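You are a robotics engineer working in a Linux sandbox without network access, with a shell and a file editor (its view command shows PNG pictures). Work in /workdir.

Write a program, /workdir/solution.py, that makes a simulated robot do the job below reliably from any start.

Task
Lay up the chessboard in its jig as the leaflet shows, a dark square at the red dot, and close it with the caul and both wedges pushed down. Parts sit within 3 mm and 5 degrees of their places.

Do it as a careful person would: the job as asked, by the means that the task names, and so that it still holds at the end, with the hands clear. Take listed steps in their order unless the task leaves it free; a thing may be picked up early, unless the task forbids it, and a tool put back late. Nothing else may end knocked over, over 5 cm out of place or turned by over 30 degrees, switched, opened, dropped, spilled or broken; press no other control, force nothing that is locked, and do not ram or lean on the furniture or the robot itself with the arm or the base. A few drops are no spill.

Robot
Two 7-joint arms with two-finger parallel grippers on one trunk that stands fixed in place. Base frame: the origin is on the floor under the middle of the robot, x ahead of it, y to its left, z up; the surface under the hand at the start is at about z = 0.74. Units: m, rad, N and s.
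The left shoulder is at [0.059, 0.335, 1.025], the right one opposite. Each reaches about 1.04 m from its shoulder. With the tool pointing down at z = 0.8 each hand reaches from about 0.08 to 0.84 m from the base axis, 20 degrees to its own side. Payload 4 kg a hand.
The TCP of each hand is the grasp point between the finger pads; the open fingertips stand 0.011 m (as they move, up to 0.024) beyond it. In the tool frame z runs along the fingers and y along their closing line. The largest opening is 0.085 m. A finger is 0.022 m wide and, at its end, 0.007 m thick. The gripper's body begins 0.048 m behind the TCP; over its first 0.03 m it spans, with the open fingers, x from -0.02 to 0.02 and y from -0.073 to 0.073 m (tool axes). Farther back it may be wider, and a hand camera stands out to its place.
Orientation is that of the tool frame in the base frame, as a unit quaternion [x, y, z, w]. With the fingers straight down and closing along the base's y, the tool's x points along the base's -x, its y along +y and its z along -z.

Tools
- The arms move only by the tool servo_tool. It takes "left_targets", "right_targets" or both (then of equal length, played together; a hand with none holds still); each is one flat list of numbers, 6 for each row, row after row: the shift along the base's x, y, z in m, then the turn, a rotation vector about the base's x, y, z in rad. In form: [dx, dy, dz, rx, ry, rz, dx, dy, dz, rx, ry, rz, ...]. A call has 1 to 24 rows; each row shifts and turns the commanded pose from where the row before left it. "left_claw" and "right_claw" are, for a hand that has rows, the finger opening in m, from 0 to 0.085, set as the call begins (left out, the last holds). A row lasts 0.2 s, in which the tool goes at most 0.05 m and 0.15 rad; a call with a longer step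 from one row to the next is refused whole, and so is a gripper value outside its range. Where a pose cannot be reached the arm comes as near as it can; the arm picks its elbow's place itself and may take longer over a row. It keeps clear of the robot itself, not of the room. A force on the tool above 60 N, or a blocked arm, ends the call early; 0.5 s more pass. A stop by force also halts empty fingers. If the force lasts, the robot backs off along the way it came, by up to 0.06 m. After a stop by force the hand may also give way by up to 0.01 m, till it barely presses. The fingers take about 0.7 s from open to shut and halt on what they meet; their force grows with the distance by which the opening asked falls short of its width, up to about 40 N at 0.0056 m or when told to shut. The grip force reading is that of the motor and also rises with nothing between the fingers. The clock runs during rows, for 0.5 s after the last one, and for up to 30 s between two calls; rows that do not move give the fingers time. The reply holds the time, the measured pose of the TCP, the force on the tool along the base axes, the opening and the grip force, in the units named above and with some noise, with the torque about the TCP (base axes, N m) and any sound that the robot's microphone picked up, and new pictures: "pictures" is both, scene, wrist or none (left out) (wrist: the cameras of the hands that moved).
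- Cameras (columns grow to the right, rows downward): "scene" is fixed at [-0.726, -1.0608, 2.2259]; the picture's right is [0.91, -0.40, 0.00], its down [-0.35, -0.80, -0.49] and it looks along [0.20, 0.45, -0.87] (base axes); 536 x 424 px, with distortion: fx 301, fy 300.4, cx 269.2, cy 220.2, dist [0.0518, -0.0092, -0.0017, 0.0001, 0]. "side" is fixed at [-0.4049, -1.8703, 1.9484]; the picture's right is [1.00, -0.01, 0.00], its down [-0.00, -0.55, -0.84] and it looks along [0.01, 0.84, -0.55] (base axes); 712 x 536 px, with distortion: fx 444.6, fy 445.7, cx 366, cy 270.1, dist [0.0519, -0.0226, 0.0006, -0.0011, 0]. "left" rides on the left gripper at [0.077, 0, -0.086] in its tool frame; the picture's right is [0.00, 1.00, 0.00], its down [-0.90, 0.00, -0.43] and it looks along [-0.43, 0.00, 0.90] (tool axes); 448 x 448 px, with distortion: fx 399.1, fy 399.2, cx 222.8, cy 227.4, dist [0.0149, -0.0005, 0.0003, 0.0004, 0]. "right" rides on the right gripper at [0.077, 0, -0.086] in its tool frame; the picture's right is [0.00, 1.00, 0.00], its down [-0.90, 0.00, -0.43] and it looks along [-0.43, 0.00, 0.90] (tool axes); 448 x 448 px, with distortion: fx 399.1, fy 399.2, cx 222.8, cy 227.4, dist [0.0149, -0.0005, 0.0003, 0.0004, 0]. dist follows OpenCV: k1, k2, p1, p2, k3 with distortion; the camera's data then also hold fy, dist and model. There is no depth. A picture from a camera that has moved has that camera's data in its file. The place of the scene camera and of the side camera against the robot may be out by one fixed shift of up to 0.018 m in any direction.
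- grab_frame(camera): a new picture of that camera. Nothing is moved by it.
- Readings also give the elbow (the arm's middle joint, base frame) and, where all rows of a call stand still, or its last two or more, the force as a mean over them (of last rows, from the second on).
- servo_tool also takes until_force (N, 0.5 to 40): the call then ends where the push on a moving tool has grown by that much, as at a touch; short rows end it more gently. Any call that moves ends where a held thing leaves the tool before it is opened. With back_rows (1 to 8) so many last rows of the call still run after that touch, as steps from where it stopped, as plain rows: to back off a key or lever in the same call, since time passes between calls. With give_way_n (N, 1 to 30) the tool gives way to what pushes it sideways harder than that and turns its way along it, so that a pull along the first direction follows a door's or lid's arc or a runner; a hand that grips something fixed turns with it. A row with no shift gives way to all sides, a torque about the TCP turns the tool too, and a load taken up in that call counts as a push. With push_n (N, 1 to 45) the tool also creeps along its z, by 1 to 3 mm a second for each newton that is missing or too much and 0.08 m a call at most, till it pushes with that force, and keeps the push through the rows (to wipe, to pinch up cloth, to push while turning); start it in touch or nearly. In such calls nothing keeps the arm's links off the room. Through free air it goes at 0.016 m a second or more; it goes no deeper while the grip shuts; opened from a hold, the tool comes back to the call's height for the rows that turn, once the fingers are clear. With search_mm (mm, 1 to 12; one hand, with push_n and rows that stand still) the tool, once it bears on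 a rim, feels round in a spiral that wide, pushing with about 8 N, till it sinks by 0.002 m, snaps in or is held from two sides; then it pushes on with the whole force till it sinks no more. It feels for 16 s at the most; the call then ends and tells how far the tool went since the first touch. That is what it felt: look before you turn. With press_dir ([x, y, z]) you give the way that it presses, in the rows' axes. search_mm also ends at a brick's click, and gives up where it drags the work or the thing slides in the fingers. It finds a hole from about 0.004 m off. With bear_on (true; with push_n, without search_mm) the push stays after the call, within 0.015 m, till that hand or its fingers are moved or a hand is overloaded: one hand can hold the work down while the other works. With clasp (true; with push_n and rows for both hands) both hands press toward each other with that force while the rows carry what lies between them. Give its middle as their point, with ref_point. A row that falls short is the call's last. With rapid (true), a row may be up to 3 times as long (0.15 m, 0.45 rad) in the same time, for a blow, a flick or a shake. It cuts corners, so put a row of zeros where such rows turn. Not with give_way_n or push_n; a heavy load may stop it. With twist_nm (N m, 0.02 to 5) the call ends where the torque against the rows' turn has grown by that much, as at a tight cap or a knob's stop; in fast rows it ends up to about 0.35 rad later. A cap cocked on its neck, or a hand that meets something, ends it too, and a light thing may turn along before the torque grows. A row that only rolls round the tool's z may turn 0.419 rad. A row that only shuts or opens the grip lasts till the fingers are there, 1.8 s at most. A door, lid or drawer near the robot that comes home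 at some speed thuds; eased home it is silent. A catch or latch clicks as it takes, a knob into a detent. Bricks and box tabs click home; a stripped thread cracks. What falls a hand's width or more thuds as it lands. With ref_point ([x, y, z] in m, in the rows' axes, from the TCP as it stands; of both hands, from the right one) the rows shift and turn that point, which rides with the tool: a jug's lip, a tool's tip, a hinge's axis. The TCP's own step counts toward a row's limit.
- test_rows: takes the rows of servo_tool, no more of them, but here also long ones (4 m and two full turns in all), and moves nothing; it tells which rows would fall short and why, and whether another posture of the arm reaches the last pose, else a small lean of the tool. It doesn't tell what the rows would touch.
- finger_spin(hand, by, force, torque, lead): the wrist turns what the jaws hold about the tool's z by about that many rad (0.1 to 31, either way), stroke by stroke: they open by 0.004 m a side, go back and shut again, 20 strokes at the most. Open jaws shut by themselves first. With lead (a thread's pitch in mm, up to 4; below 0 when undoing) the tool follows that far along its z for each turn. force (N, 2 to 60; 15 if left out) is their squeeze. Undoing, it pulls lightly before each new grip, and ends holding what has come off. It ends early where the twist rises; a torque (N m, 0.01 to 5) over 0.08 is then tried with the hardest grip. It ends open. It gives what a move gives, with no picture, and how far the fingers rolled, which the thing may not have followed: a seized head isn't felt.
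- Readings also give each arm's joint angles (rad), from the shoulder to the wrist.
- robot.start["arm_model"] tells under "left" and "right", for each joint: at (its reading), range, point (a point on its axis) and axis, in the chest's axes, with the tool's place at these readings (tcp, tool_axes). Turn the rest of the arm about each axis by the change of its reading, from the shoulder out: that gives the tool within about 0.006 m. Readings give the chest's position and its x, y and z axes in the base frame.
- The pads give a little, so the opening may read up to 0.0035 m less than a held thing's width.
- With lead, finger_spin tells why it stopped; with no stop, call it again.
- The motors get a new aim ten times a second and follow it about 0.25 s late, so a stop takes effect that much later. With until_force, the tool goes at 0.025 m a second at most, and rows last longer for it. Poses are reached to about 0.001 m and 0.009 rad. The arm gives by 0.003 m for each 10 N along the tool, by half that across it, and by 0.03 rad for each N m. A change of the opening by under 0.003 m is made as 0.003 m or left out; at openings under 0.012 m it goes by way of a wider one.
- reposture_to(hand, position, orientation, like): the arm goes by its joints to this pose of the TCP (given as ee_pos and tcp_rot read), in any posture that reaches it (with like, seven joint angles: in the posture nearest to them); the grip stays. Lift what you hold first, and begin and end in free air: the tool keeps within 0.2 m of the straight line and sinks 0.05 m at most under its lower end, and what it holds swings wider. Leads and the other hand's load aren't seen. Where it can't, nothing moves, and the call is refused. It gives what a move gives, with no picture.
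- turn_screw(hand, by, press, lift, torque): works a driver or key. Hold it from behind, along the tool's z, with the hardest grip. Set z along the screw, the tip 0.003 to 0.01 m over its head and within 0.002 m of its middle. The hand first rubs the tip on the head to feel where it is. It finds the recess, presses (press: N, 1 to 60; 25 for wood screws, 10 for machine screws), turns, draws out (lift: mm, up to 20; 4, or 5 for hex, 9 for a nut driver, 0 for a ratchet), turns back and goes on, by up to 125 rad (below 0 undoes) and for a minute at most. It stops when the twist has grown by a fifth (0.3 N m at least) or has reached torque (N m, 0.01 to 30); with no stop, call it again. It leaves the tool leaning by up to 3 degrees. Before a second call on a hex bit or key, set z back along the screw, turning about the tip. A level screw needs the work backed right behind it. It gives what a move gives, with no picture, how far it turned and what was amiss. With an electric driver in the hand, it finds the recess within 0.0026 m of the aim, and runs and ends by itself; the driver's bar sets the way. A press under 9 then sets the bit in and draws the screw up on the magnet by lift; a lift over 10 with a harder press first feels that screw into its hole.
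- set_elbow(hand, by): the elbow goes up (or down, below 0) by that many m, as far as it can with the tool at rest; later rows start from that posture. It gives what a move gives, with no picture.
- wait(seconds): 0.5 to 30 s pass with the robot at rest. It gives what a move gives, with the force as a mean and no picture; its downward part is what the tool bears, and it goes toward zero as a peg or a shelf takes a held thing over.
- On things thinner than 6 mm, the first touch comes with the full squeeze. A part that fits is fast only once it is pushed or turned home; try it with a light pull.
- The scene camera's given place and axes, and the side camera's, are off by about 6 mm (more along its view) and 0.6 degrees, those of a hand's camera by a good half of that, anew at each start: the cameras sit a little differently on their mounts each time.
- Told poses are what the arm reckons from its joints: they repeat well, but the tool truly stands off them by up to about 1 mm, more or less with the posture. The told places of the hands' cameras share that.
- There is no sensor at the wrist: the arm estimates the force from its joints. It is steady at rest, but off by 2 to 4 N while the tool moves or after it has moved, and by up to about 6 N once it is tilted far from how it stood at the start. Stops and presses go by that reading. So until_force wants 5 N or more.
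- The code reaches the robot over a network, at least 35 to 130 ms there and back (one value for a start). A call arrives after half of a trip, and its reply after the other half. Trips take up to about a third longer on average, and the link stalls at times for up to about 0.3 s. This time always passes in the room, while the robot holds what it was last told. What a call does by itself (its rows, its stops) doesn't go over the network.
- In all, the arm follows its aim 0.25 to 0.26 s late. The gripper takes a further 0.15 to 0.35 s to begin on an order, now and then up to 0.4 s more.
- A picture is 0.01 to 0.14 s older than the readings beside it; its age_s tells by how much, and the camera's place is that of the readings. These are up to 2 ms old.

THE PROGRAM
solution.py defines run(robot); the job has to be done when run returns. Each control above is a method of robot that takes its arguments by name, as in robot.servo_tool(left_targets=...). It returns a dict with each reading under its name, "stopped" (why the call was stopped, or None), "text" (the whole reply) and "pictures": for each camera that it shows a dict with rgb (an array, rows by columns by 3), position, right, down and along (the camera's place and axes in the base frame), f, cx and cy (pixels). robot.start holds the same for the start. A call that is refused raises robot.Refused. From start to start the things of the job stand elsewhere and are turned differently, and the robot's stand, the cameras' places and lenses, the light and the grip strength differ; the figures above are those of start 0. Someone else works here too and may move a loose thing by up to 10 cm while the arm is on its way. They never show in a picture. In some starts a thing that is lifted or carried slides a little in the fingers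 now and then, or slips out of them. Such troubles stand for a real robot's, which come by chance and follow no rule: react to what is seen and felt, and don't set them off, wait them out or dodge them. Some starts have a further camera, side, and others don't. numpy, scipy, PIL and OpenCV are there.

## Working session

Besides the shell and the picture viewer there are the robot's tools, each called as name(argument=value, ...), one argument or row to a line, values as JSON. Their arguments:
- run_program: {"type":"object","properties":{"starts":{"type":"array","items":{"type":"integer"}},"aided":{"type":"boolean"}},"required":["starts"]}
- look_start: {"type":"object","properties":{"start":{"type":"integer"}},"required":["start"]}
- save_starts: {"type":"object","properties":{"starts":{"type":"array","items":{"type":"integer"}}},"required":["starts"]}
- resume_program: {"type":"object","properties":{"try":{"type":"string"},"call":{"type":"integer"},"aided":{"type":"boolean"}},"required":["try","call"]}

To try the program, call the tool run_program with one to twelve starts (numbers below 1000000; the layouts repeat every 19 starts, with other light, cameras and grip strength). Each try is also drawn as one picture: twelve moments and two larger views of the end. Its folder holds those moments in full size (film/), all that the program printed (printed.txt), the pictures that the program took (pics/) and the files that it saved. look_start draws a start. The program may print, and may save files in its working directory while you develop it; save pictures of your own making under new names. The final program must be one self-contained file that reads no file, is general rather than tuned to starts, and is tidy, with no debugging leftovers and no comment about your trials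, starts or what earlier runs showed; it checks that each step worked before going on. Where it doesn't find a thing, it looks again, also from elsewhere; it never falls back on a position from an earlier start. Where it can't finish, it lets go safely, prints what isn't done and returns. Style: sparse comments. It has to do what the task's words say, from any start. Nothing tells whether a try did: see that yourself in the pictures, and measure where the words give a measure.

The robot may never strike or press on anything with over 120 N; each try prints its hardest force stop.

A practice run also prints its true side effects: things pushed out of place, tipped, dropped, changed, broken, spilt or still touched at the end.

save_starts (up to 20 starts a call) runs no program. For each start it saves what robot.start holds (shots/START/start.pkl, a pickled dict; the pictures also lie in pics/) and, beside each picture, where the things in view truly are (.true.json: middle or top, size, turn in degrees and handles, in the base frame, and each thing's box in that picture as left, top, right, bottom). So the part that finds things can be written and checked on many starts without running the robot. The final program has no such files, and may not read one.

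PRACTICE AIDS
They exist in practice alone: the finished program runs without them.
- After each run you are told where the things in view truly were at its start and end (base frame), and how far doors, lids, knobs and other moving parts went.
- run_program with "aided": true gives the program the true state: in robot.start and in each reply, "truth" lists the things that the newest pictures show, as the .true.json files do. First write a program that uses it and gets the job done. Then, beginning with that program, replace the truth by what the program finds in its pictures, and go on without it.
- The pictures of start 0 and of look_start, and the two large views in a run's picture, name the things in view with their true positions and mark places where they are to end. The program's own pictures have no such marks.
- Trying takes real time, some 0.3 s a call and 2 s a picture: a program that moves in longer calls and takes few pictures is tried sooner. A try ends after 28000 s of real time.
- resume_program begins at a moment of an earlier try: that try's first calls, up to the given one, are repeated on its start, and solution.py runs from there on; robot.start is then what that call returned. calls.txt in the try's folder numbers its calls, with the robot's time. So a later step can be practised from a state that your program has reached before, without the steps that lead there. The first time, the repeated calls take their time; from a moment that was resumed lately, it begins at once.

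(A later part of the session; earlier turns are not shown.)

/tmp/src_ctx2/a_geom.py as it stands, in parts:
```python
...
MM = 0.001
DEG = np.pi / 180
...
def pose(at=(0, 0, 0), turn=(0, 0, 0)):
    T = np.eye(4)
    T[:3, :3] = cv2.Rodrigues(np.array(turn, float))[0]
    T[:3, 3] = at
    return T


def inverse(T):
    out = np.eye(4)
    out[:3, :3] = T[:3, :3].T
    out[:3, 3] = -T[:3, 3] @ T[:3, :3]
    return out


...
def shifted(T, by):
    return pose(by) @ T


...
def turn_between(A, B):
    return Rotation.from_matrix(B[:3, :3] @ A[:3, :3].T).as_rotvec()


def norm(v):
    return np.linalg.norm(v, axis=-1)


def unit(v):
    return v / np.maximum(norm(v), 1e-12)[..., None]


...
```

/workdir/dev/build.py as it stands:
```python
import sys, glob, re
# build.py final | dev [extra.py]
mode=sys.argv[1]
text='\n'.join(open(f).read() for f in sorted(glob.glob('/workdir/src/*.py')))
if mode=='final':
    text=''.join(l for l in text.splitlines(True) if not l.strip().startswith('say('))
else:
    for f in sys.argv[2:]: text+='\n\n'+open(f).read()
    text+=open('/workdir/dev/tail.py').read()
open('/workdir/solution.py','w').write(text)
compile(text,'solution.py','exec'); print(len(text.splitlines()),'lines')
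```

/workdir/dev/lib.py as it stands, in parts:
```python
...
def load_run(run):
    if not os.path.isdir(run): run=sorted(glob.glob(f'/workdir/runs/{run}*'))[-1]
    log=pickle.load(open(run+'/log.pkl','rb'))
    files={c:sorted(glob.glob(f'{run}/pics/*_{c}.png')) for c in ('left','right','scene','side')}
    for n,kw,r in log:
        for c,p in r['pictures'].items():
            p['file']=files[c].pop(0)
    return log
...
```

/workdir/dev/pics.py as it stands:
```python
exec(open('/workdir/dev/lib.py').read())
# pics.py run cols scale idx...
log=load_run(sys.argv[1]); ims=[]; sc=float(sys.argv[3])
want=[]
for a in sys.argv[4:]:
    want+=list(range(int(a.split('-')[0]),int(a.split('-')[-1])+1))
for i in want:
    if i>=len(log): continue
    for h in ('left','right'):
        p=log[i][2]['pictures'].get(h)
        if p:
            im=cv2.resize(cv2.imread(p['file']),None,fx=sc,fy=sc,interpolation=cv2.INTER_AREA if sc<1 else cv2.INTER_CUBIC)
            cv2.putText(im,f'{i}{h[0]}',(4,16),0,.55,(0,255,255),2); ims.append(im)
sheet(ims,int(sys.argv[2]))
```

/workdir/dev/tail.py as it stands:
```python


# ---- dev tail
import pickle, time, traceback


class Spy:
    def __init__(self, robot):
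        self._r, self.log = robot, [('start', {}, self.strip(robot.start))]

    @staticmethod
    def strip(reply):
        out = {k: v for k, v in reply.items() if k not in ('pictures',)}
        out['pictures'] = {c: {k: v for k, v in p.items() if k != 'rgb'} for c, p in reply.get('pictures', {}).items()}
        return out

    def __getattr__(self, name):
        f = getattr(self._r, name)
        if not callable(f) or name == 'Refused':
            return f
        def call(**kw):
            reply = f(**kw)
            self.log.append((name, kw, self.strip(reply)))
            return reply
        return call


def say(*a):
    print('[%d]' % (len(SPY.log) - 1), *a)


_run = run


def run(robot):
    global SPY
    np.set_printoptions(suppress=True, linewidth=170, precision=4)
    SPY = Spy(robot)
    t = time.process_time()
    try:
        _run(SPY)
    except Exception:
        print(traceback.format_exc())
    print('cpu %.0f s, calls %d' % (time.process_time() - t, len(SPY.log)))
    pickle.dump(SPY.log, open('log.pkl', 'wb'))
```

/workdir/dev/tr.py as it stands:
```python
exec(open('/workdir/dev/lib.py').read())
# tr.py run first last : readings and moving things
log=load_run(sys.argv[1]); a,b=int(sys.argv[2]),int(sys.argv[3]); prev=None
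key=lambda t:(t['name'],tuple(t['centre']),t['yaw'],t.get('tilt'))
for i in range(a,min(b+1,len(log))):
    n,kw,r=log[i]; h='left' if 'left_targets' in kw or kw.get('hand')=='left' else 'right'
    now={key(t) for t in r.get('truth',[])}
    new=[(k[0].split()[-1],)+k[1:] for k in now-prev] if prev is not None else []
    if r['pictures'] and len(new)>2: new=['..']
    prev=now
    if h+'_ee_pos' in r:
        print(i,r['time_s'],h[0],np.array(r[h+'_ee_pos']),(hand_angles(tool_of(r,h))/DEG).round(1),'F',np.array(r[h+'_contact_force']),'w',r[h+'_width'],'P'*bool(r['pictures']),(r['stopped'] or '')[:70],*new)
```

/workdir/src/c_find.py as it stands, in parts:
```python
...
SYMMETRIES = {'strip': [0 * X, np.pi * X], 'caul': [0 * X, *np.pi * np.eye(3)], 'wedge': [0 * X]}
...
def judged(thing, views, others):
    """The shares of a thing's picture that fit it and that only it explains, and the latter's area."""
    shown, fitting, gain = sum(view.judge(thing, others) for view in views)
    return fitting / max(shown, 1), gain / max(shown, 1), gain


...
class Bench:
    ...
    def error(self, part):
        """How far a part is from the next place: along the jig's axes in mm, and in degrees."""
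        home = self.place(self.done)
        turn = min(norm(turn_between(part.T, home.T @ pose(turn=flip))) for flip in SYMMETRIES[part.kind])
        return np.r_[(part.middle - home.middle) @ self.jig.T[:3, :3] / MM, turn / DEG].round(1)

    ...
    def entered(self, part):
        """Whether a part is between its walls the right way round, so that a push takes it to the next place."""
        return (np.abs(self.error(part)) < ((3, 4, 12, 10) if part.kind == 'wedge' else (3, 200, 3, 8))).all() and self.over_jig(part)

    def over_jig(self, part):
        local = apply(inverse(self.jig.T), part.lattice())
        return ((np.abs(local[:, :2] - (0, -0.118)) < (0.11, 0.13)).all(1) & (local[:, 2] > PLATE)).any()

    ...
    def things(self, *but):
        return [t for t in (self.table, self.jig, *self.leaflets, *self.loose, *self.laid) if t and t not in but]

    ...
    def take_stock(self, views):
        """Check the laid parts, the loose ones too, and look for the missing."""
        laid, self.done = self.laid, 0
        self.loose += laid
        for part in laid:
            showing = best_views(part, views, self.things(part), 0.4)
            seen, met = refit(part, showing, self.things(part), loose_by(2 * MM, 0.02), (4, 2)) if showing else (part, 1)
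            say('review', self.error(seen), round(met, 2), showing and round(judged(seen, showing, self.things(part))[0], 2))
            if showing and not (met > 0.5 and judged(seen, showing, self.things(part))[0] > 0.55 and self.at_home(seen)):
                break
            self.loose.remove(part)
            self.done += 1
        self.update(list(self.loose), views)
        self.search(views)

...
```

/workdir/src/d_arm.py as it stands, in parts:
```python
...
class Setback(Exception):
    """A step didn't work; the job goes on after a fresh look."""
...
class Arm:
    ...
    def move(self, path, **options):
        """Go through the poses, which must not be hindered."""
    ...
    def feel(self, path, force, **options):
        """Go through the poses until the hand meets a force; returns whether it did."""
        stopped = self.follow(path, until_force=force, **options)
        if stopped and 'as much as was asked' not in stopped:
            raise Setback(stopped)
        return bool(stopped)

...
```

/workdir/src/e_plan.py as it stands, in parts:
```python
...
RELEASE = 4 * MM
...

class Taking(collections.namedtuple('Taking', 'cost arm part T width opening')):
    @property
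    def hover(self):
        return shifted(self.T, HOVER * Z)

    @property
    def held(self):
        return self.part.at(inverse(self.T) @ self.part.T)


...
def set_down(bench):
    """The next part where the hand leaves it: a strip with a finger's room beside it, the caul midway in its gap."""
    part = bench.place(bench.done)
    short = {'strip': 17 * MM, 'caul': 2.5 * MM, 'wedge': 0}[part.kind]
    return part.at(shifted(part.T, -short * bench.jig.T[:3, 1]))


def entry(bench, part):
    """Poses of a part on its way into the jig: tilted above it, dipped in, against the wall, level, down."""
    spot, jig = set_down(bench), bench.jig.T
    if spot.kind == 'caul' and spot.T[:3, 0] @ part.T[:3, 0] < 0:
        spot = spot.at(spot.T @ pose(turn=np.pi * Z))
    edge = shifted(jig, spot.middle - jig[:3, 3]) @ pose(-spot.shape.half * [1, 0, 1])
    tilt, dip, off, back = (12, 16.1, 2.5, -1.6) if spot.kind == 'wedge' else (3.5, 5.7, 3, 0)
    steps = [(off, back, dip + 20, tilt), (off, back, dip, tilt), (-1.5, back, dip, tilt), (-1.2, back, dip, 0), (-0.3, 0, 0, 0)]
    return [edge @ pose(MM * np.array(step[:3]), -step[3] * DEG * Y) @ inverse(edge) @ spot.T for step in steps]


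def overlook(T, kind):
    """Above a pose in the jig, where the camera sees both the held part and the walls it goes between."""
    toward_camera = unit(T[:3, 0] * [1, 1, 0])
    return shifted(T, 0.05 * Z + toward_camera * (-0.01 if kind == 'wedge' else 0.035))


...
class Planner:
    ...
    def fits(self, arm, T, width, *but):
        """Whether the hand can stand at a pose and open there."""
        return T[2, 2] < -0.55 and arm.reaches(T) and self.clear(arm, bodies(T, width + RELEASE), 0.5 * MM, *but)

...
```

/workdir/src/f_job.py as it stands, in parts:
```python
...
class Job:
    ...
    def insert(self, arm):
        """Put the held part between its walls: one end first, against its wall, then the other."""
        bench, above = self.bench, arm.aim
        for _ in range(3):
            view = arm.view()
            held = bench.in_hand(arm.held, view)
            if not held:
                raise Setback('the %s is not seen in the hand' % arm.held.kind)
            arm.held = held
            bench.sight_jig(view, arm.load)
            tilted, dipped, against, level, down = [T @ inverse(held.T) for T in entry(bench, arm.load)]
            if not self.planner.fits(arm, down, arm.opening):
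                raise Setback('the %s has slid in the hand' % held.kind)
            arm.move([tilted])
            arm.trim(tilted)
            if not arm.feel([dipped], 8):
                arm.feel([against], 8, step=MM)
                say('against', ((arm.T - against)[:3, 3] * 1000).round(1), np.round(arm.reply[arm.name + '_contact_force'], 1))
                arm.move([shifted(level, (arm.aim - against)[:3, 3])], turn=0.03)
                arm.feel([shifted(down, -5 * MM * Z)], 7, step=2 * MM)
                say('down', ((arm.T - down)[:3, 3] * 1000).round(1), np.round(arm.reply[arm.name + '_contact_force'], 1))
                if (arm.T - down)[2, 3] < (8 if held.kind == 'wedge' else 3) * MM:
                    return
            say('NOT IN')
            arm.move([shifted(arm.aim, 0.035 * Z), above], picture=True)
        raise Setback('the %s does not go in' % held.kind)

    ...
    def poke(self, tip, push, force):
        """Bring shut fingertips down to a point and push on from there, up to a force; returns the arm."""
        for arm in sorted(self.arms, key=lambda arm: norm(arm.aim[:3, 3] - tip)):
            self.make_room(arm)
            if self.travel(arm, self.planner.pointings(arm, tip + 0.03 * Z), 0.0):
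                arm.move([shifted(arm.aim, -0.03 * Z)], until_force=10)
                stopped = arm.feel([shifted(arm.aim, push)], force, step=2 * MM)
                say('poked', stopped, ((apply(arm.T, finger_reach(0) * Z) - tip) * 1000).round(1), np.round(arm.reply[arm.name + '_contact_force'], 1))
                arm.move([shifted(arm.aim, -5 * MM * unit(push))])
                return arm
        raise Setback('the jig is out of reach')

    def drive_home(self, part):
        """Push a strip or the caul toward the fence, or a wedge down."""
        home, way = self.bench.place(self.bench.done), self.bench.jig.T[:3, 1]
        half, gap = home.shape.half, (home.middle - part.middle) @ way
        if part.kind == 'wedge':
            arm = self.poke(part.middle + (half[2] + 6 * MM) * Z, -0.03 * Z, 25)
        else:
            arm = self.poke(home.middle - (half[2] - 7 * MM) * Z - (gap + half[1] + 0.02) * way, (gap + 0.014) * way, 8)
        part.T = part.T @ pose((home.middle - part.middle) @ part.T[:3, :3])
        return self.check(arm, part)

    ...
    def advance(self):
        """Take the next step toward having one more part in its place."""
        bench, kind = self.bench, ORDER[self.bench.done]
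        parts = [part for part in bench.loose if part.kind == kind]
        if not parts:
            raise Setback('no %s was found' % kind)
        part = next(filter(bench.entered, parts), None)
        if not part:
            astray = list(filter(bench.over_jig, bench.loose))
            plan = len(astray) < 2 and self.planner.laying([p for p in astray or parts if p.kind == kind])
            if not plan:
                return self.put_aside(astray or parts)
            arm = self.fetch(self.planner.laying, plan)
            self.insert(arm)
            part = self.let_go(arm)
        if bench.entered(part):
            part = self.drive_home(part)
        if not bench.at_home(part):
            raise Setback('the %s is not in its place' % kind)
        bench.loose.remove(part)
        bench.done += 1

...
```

```bash
cd /workdir; grep -n -B3 SETBACK runs/013_start0/printed.txt | cut -c1-170; python dev/tr.py 013 338 350
```

```text
32-[103] stays 1.0 0.96 [-0.2  0.2 -0. ]
33-[110] in hand 0.94 0.95 [0.  1.2 0.8] [ 0.1  0.2 -0. ]
34-[110] jig [ 0.3 -1.6  0.2 -1.6] 0.72
35:[110] SETBACK the strip has slid in the hand
--
42-[122] stays 1.0 0.96 [ 0. -0. -0.]
43-[128] in hand 0.91 0.95 [-0.5  1.4  0.8] [ 0.2 -0.   0. ]
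44-[128] jig [-0.1 -0.2  0.1 -0.3] 0.73
45:[128] SETBACK the strip has slid in the hand
--
52-[140] stays 1.0 0.97 [ 0.2 -0.2 -0. ]
53-[144] in hand 0.89 0.93 [-1.5  1.2  0.7] [-0.  -0.2  0. ]
54-[144] jig [-0.   0.3  0.2  0. ] 0.73
55:[144] SETBACK the strip has slid in the hand
--
71-[180] stays 1.0 0.96 [ 0.1 -0.3 -0. ]
72-[186] in hand 0.91 0.93 [-0.6  1.3  0.6] [ 0.2  0.4 -0. ]
73-[186] jig [0.  0.9 0.  1.7] 0.86
74:[186] SETBACK the strip has slid in the hand
--
82-[198] stays 1.0 0.96 [-0.1  0.2 -0. ]
83-[204] in hand 0.93 0.94 [-0.4  1.4 -0. ] [ 0.1 -0.5  0.1]
84-[204] jig [-0.  -0.2  0.1  0.4] 0.87
85:[204] SETBACK the strip has slid in the hand
--
134-[343] lies [-0.8 -3.4 -1.6  0.2]
135-[346] poked False [-0.6 12.4  2.7] [-0.5 -6.2  0.1]
136-[349] lies [-1.  -3.2 -0.   0.1]
137:[349] SETBACK the caul is not in its place
338 715.7 l [ 0.5769 -0.1148  0.81  ] [ 0.1  3.6 -0. ] F [ 2.  -0.1  0. ] w 0.016  
339 717.1 l [ 0.5799 -0.1153  0.8061] [-0.  -0.5 -0.1] F [ 0.7 -0.1  0.2] w 0.016   ('caul', (0.604, -0.115, 0.775), 90.0, 0)
340 719.0 l [ 0.5803 -0.1151  0.7975] [ 0.  -0.1  0. ] F [-0.9  0.   5.4] w 0.016   ('caul', (0.604, -0.116, 0.767), 90.0, 0)
341 721.0 l [ 0.5799 -0.115   0.796 ] [-0.  -0.1 -0.1] F [-0.9  0.5  3.7] w 0.0201  
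342 722.5 l [ 0.5803 -0.1148  0.8251] [ 0.  -0.  -0.1] F [ 0.3 -0.6  1.3] w 0.0201  
343 724.1 l [ 0.58   -0.1148  0.8698] [ 0.  -0.3  0. ] F [-2.  -0.7  0.1] w 0.0847 P 
344 727.6 l [ 0.6007 -0.1443  0.8136] [ 0.2 11.1 -0.1] F [-1.2 -1.1 -0.1] w 0.0  
345 729.5 l [ 0.5999 -0.1441  0.7837] [ 0.2 11.1 -0.1] F [-1.4 -0.6  0.5] w 0.0  
346 732.1 l [ 0.5994 -0.1314  0.7854] [ 0.1 11.2 -0.6] F [-0.5 -6.2  0.1] w 0.0   ('caul', (0.604, -0.112, 0.768), 90.0, 7) ('strip', (0.604, -0.068, 0.761), -90.0, 0) ('strip', (0.604, -0.092, 0.761), 90.0, 0)
347 733.0 l [ 0.6005 -0.132   0.7831] [ 0.1 11.1 -0.2] F [-0.8 -1.6  0.6] w 0.0   ('strip', (0.605, -0.068, 0.761), -90.0, 0) ('strip', (0.605, -0.092, 0.761), 90.0, 0) ('caul', (0.605, -0.112, 0.767), 90.0, 1)
348 734.5 l [ 0.5998 -0.1322  0.8138] [ 0.3 11.1 -0.3] F [-0.1  0.1  1.4] w 0.0   ('caul', (0.605, -0.115, 0.767), 90.0, 0)
349 735.7 l [ 0.5999 -0.1318  0.8582] [ 0.1 10.9 -0.2] F [ 0.2 -0.9  0.4] w 0.0853 P 
350 737.6 r [ 0.4803 -0.4606  1.0908] [-180.   -22.     0.1] F [0.7 0.8 0. ] w 0.0853  
```

```bash
cd /workdir; cat > dev/ed.py <<'E'
def sub(f,a,b):
    f='/workdir/src/'+[n for n in __import__('os').listdir('/workdir/src') if n.startswith(f+'_')][0]
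    s=open(f).read(); assert s.count(a)==1,(f,a,s.count(a)); open(f,'w').write(s.replace(a,b))
def between(f,a,b,new):
    f='/workdir/src/'+[n for n in __import__('os').listdir('/workdir/src') if n.startswith(f+'_')][0]
    s=open(f).read(); assert s.count(a)==1,(f,a,s.count(a)); i=s.index(a); j=s.index(b,i+1) if b else len(s); open(f,'w').write(s[:i]+new+s[j:])
E
python - <<'E'
exec(open('/workdir/dev/ed.py').read())
between('e','def entry(bench, part):','def overlook','''def entry(bench, part):
    """Poses of a part on its way into the jig: tilted above it, dipped in, against the wall, level, nearly down."""
    spot, jig = set_down(bench), bench.jig.T
    edge = shifted(jig, spot.middle - jig[:3, 3]) @ pose(-spot.shape.half * [1, 0, 1])
    T = min((spot.T @ pose(turn=flip) for flip in SYMMETRIES[part.kind]), key=lambda T: norm(turn_between(T, part.T)))
    tilt, dip, off, first, last = ENTRIES[part.kind]
    steps = [(off, first, dip + 20, tilt), (off, first, dip, tilt), (-1.5, first, dip, tilt), (-1.2, first, dip, 0), (-0.3, last, 3, 0)]
    return [edge @ pose(MM * np.array(step[:3]), -step[3] * DEG * Y) @ inverse(edge) @ T for step in steps]


''')
sub('e','''

class Taking(''','''
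# The tilt in degrees; in mm the low edge's height and distance from its wall, and the first and last shift to the fence.
ENTRIES = {'strip': (3.5, 5.7, 3, 0, 0), 'caul': (3.5, 5.7, 3, 0, 4), 'wedge': (12, 16.1, 2.5, -1.6, 0)}


class Taking(''')
sub('f','self.planner.fits(arm, down, arm.opening)','self.planner.fits(arm, shifted(down, 2 * MM * Z), arm.opening - RELEASE - 2 * MM)')
sub('f','''                arm.move([shifted(level, (arm.aim - against)[:3, 3])], turn=0.03)
                arm.feel([shifted(down, -5 * MM * Z)], 7, step=2 * MM)
''','''                arm.move([shifted(level, (arm.aim - against)[:3, 3])], turn=0.03)
                if not arm.feel([down], 12, step=2 * MM):
                    arm.feel([shifted(down, -8 * MM * Z)], 7, step=2 * MM)
''')
sub('f',"< (8 if held.kind == 'wedge' else 3) * MM:","< (5 * MM if held.kind == 'wedge' else 0):")
sub('f','''"""Push a strip or the caul toward the fence, or a wedge down."""''','''"""Push a strip toward the fence, or a wedge down."""''')
sub('c','''        return (np.abs(self.error(part)) < ((3, 4, 12, 10) if part.kind == 'wedge' else (3, 200, 3, 8))).all() and self.over_jig(part)
''','''        limits = {'strip': (3, 200, 3, 8), 'caul': (2.5, 1.8, 2.5, 4), 'wedge': (3, 4, 12, 10)}[part.kind]
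        return (np.abs(self.error(part)) < limits).all() and self.over_jig(part)
''')
sub('f','''        if bench.entered(part):
            part = self.drive_home(part)
''','''        if not bench.entered(part):
            raise Setback('the %s did not go in' % kind)
        if kind != 'caul':
            part = self.drive_home(part)
''')
sub('c',"            say('review', self.error(seen), round(met, 2), showing and round(judged(seen, showing, self.things(part))[0], 2))\n","            say('review', self.error(seen), round(met, 2), round(judged(seen, showing, self.things(part))[0], 2)) if showing else 0\n")
E
python - <<'E'
s=open('/workdir/dev/tail.py').read()
s=s.replace("""    print('[%d]' % (len(SPY.log) - 1), *a)
""","""    line = ' '.join(map(str, ('[%d]' % (len(SPY.log) - 1), *a)))
    with open('said.txt', 'a') as f:
        f.write(line + '\\n')
    if a[0] in ('SETBACK', 'STAGING', 'NOT IN', 'DRAG', 'HANDOVER'):
        print(line[:110])
""")
open('/workdir/dev/tail.py','w').write(s)
E
python dev/build.py dev
```

```text
1425 lines
```

run_program(
  starts=[0],
  aided=true,
)

```text
start 0: the program ran to its end; ended at 735 s after 336 calls; force stops 0; side effects: none; picture: runs/014_start0/film.png
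truly, at the start (base frame, m): checkered strip middle [0.503, 0.142, 0.749], turned -80.0 degrees; checkered strip middle [0.535, 0.218, 0.749], turned -85.0 degrees; checkered strip middle [0.606, 0.27, 0.749], turned 90.0 degrees; checkered strip middle [0.594, 0.348, 0.749], turned 77.0 degrees; checkered strip middle [0.539, -0.201, 0.749], turned 87.0 degrees; checkered strip middle [0.69, -0.255, 0.749], turned 95.0 degrees; checkered strip middle [0.601, -0.316, 0.749], turned -95.0 degrees; checkered strip middle [0.682, -0.387, 0.749], turned -102.0 degrees; red caul middle [0.648, 0.428, 0.755], turned -89.0 degrees; cherry wedge middle [0.461, -0.381, 0.761], turned 56.0 degrees; cherry wedge middle [0.581, -0.467, 0.761], turned -117.0 degrees; leaflet middle [0.874, 0.053, 0.873], turned -78.0 degrees
truly, at the end (base frame, m): checkered strip middle [0.605, 0.004, 0.761], turned 90.0 degrees; checkered strip middle [0.605, -0.02, 0.761], turned -90.0 degrees; checkered strip middle [0.605, -0.068, 0.761], turned -90.0 degrees; checkered strip middle [0.604, 0.028, 0.761], turned -90.0 degrees; checkered strip middle [0.605, -0.092, 0.761], turned 90.0 degrees; checkered strip middle [0.605, 0.052, 0.761], turned 90.0 degrees; checkered strip middle [0.605, 0.076, 0.761], turned -90.0 degrees; checkered strip middle [0.605, -0.044, 0.761], turned 90.0 degrees; red caul middle [0.605, -0.112, 0.767], turned 90.0 degrees; cherry wedge middle [0.657, -0.131, 0.773], turned -90.0 degrees; cherry wedge middle [0.553, -0.131, 0.773], turned -90.0 degrees; pointed oak bar middle [0.545, 0.549, 0.749], turned 1.0 degrees; pointed oak bar middle [0.545, 0.596, 0.749], turned 5.0 degrees; pointed oak bar middle [0.545, 0.643, 0.749], turned -2.0 degrees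; pointed oak bar middle [0.66, 0.549, 0.749], turned 3.0 degrees; pointed oak bar middle [0.66, 0.596, 0.749], turned -5.0 degrees
[212] SETBACK the strip is not in its place
cpu 78 s, calls 337
```

```bash
cd /workdir; grep -B8 -A14 SETBACK runs/014_start0/said.txt | cut -c1-170; tail -42 runs/014_start0/said.txt
```

```text
[187] stays 0.99 0.93 [ 0.6 -0.3 -0. ]
[194] in hand 0.91 0.92 [ 1.3 -0.6 -0.1] [ 0.1 -0.2  0.1]
[194] jig [-0.1  0.6  0.2 -1.2] 0.92
[200] against [1.2 0.3 0. ] [ 1.   0.  -0.6]
[203] down [-0.4 -0.5 -2.8] [-0.6  1.   1.4]
[206] lies [ -0.6 -17.7  -0.4   0.2]
[209] poked False [-0.4 26.7  1.2] [ 2.4 -7.8  0.7]
[212] lies [-0.1 -5.8 -0.   0.1]
[212] SETBACK the strip is not in its place
[217] review [-0.5 -0.5 -0.   0. ] 0.97 0.92
[217] review [-0.9 -0.5 -0.   0. ] 0.99 0.9
[217] review [-0.5 -0.5 -0.   0. ] 0.98 0.91
[217] review [-0.4 -0.5 -0.   0. ] 0.99 0.92
[217] review [-0.1 -0.5 -0.   0.1] 0.75 0.89
[217] stock 6 [('w', [580, -468, 761]), ('w', [461, -382, 761]), ('c', [649, 427, 755]), ('s', [538, -201, 749]), ('s', [605, -74, 761])]
[220] poked False [-0.2 15.   1.3] [ 2.2 -8.1  0.3]
[223] lies [-0.3 -1.3  0.9  1.6]
[226] confirmed strip [ 0.4 -0.9  0. ] by right [177.  -0.   0.]
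[228] stays 1.0 0.97 [-0.3  0.2  0. ]
[233] in hand 0.88 0.94 [-0.7  1.2  0.1] [0.2 0.  0. ]
[233] jig [-0.2 -1.1 -0.2 -0.5] 0.71
[239] against [ 0.8 -0.2  0.6] [ 2.9  0.3 -1.8]
[242] down [-0.4 -0.1 -2.9] [-0.6 -0.1  1.4]
[233] jig [-0.2 -1.1 -0.2 -0.5] 0.71
[239] against [ 0.8 -0.2  0.6] [ 2.9  0.3 -1.8]
[242] down [-0.4 -0.1 -2.9] [-0.6 -0.1  1.4]
[245] lies [ -0.8 -17.3   0.2   0.1]
[248] poked True [ 0.3 26.4  0. ] [-1.5 -2.6  0.9]
[251] lies [-0.   0.1  0.3  0.5]
[253] confirmed caul [-1.   0.2 -0. ] by left [-180.   -0.   -0.]
[255] stays 0.97 0.89 [-0.1 -0.3 -0. ]
[260] in hand 0.85 0.85 [ 0.6 -0.7  1.6] [ 0.3 -0.3  0.2]
[260] jig [ 0.   0.8 -0.  -0.7] 0.97
[265] against [1.  0.4 0.3] [ 1.7  0.  -0.6]
[268] down [ 0.3 -0.6 -4.3] [-0.7 -2.3  4.3]
[271] lies [-0.   0.1 -1.3  0.3]
[274] confirmed wedge [-0.1 -0.4  0. ] by right [-123.   -0.    0.]
[276] stays 1.0 0.93 [ 0.3  0.2 -0. ]
[281] in hand 0.81 0.9 [1.9 0.8 0.7] [-0.5 -0.2 -0. ]
[281] jig [-0.1 -0.5  0.1  0.6] 0.88
[287] against [1.1 0.7 0.9] [0.5 0.3 0.2]
[290] down [-0.5  0.2 -3.2] [-0.8  0.4  1.8]
[293] lies [-0.5 -0.1 -0.2  0.5]
[296] poked True [ 0.8 -0.5 -6.2] [-0.7 -0.6  2.3]
[299] lies [ 0.2  0.2 -0.   0.9]
[300] confirmed wedge [-0.3  0.  -0. ] by right [64.  0. -0.]
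[302] stays 1.0 0.93 [ 0.  -0.1 -0. ]
[308] in hand 0.77 0.87 [-0.   0.2 -0.5] [-0.1 -0.4  0. ]
[308] jig [ 0.3 -0.1  0.1  1.1] 0.86
[314] against [ 1.  -0.8 -0.2] [ 1.5 -1.1 -0.5]
[317] down [ 0.1 -0.  -2.9] [0.5 0.7 2.7]
[320] lies [-0.3 -0.6  0.1  0.1]
[324] poked True [ 0.4 -2.  -6.6] [-1.1 -0.8  1.3]
[327] lies [0.2 0.5 0.  0.4]
[330] review [-0.5 -0.3 -0.   0. ] 0.98 0.9
[330] review [-0.4 -0.3 -0.   0. ] 0.98 0.91
[330] review [-0.7 -0.2 -0.   0. ] 0.99 0.92
[330] review [-0.4 -0.1 -0.   0. ] 0.98 0.92
[330] review [-0.2 -0.1 -0.   0. ] 0.98 0.93
[330] review [-0.1 -0.1 -0.   0. ] 0.98 0.93
[330] review [-0.1 -0.  -0.   0.1] 0.99 0.92
[330] review [-0.2  0.  -0.   0.1] 1.0 0.87
[330] review [ 0.   0.1 -0.   0. ] 0.98 0.87
[330] review [-0.4  0.3 -0.   0.2] 0.78 0.96
[330] review [-0.3  0.1 -0.   0.3] 0.81 0.85
```

View /workdir/runs/014_start0/film.png

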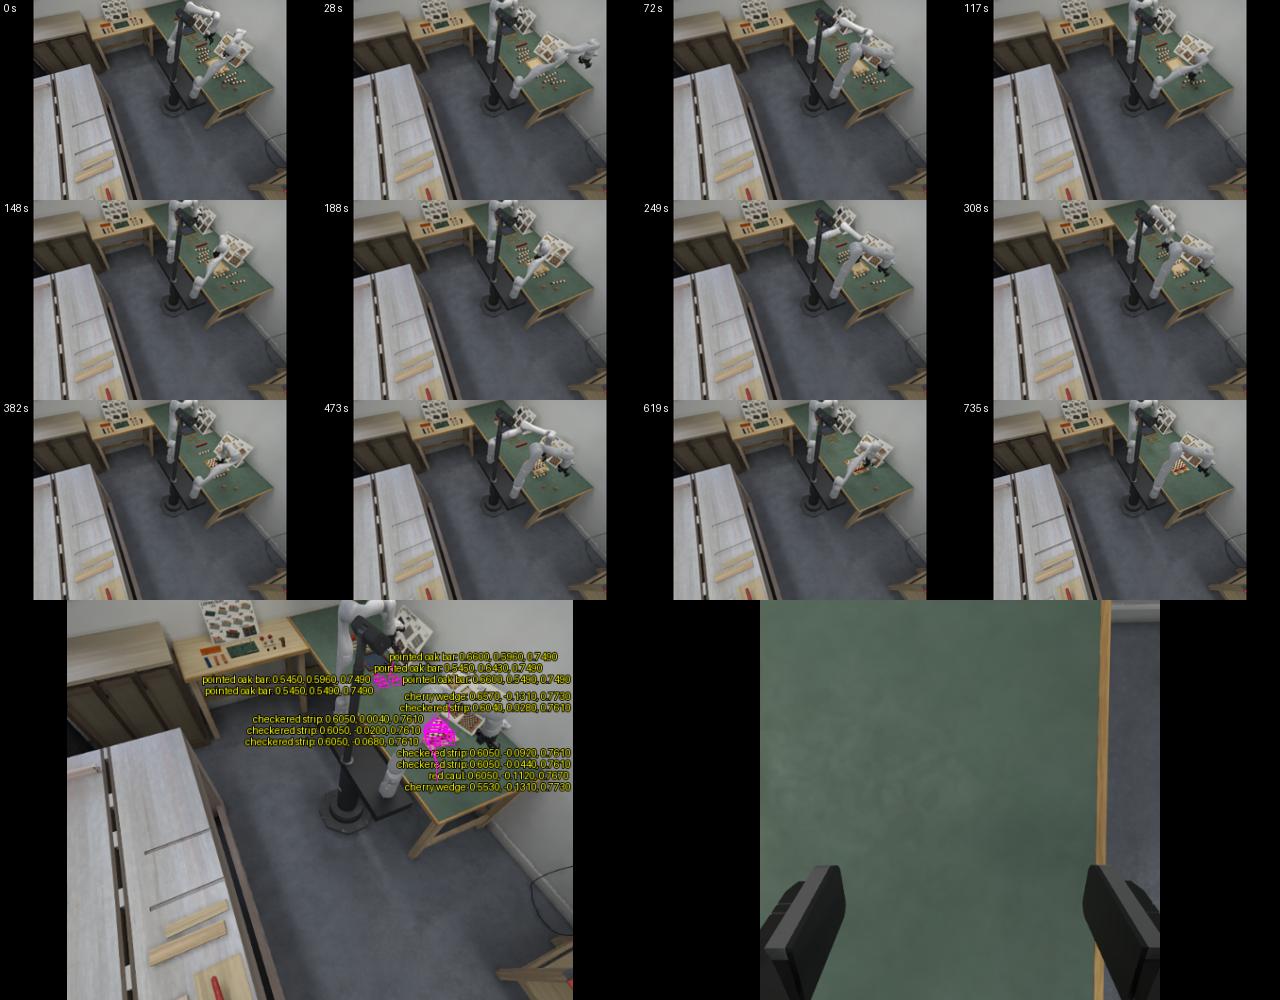

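```bash
cd /workdir; cp solution.py /tmp/sol_014.py; python dev/tr.py 014 206 223 | cut -c1-220; python - <<'E'
exec(open('/workdir/dev/lib.py').read())
log=load_run('014')
print([ (t['name'],t['centre'],t['yaw'],t['tilt']) for t in log[330][2]['truth'] if 'wedge' in t['name']])
E
python dev/pics.py 014 4 1 212 293 327 330
```

```text
206 452.8 l [ 0.606  -0.0847  0.8602] [ 0.  -0.3  0.2] F [ 0.6 -0.7  0.7] w 0.0853 P 
207 456.5 l [ 0.6007 -0.1177  0.8125] [-0.4 10.9 -0.2] F [0.3 0.4 0. ] w 0.0  
208 458.5 l [ 0.6005 -0.1173  0.7823] [-0.6 10.9 -0.2] F [-1.  -0.7  0.5] w 0.0  
209 462.4 l [ 0.5998 -0.0911  0.784 ] [-0.6 11.  -0.7] F [ 2.4 -7.8  0.7] w 0.0   ('strip', (0.604, -0.068, 0.762), -90.0, 1) ('strip', (0.605, -0.044, 0.761), 90.0, 1)
210 463.4 l [ 0.6006 -0.0918  0.783 ] [-0.5 10.9 -0.3] F [-0.3 -2.7  1.3] w 0.0   ('strip', (0.605, -0.068, 0.761), -90.0, 0) ('strip', (0.605, -0.044, 0.761), 90.0, 0)
211 464.9 l [ 0.6001 -0.0907  0.8122] [-0.4 10.9 -0.2] F [ 0.4  0.4 -0.2] w 0.0   ('strip', (0.605, -0.074, 0.761), -90.0, 0)
212 466.0 l [ 0.6007 -0.091   0.858 ] [-0.2 10.9 -0.4] F [ 0.1 -1.  -0.3] w 0.0853 P 
213 468.3 r [ 0.4806 -0.4613  1.0893] [-179.8  -22.     0. ] F [-1.8 -0.6 -1.3] w 0.0847  
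214 469.3 l [ 0.6009 -0.0906  0.8577] [-0.2 11.  -0.4] F [ 0.1 -0.3  0.5] w 0.0853  
215 470.3 r [ 0.4806 -0.4613  1.0893] [-179.8  -22.     0. ] F [-1.8 -0.6 -1.3] w 0.0847  
216 471.2 r [ 0.4806 -0.4613  1.0893] [-179.8  -22.     0. ] F [-1.8 -0.6 -1.3] w 0.0847  
217 473.1 l [ 0.5355 -0.0911  0.951 ] [-0.3 -0.1 -0.2] F [-0.1  0.2  0.1] w 0.0853 P 
218 476.9 l [ 0.6009 -0.106   0.8127] [-0.2 11.  -0.4] F [-1.3  0.4  1.7] w 0.0  
219 478.9 l [ 0.6003 -0.1058  0.7827] [-0.2 11.  -0.4] F [-0.7 -0.6  0.6] w 0.0  
220 481.8 l [ 0.6    -0.0911  0.7841] [-0.3 11.1 -0.9] F [ 2.2 -8.1  0.3] w 0.0   ('strip', (0.604, -0.068, 0.762), -90.0, 1) ('strip', (0.605, -0.044, 0.761), 90.0, 1)
221 482.8 l [ 0.6007 -0.0917  0.7833] [-0.2 11.  -0.6] F [ 0.  -2.5  0.4] w 0.0   ('strip', (0.605, -0.068, 0.761), -90.0, 0) ('strip', (0.605, -0.044, 0.761), 90.0, 0)
222 484.3 l [ 0.6004 -0.0917  0.8129] [-0.2 11.  -0.4] F [ 0.3 -0.7 -1. ] w 0.0   ('strip', (0.605, -0.07, 0.761), -90.0, 0)
223 485.4 l [ 0.6008 -0.0913  0.8579] [-0.1 11.1 -0.5] F [ 0.1 -0.4  0.4] w 0.0802 P 
[('cherry wedge', [0.657, -0.131, 0.773], -90.0, 0), ('cherry wedge', [0.553, -0.131, 0.773], -90.0, 0)]
```

View /workdir/view/a.png

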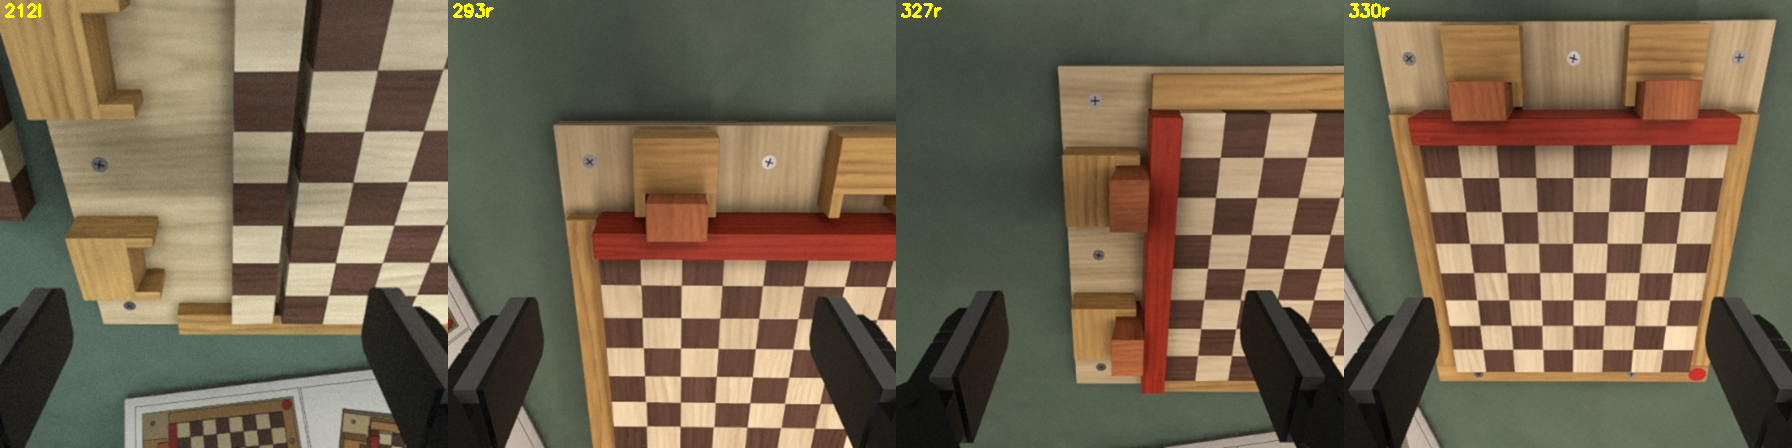

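```bash
cd /workdir; python - <<'E'
exec(open('/workdir/dev/ed.py').read())
sub('f',"arm.move([shifted(arm.aim, -5 * MM * unit(push))])","arm.move([shifted(arm.T, -8 * MM * unit(push))], step=2 * MM)")
E
python dev/build.py dev
```

```text
1425 lines
```

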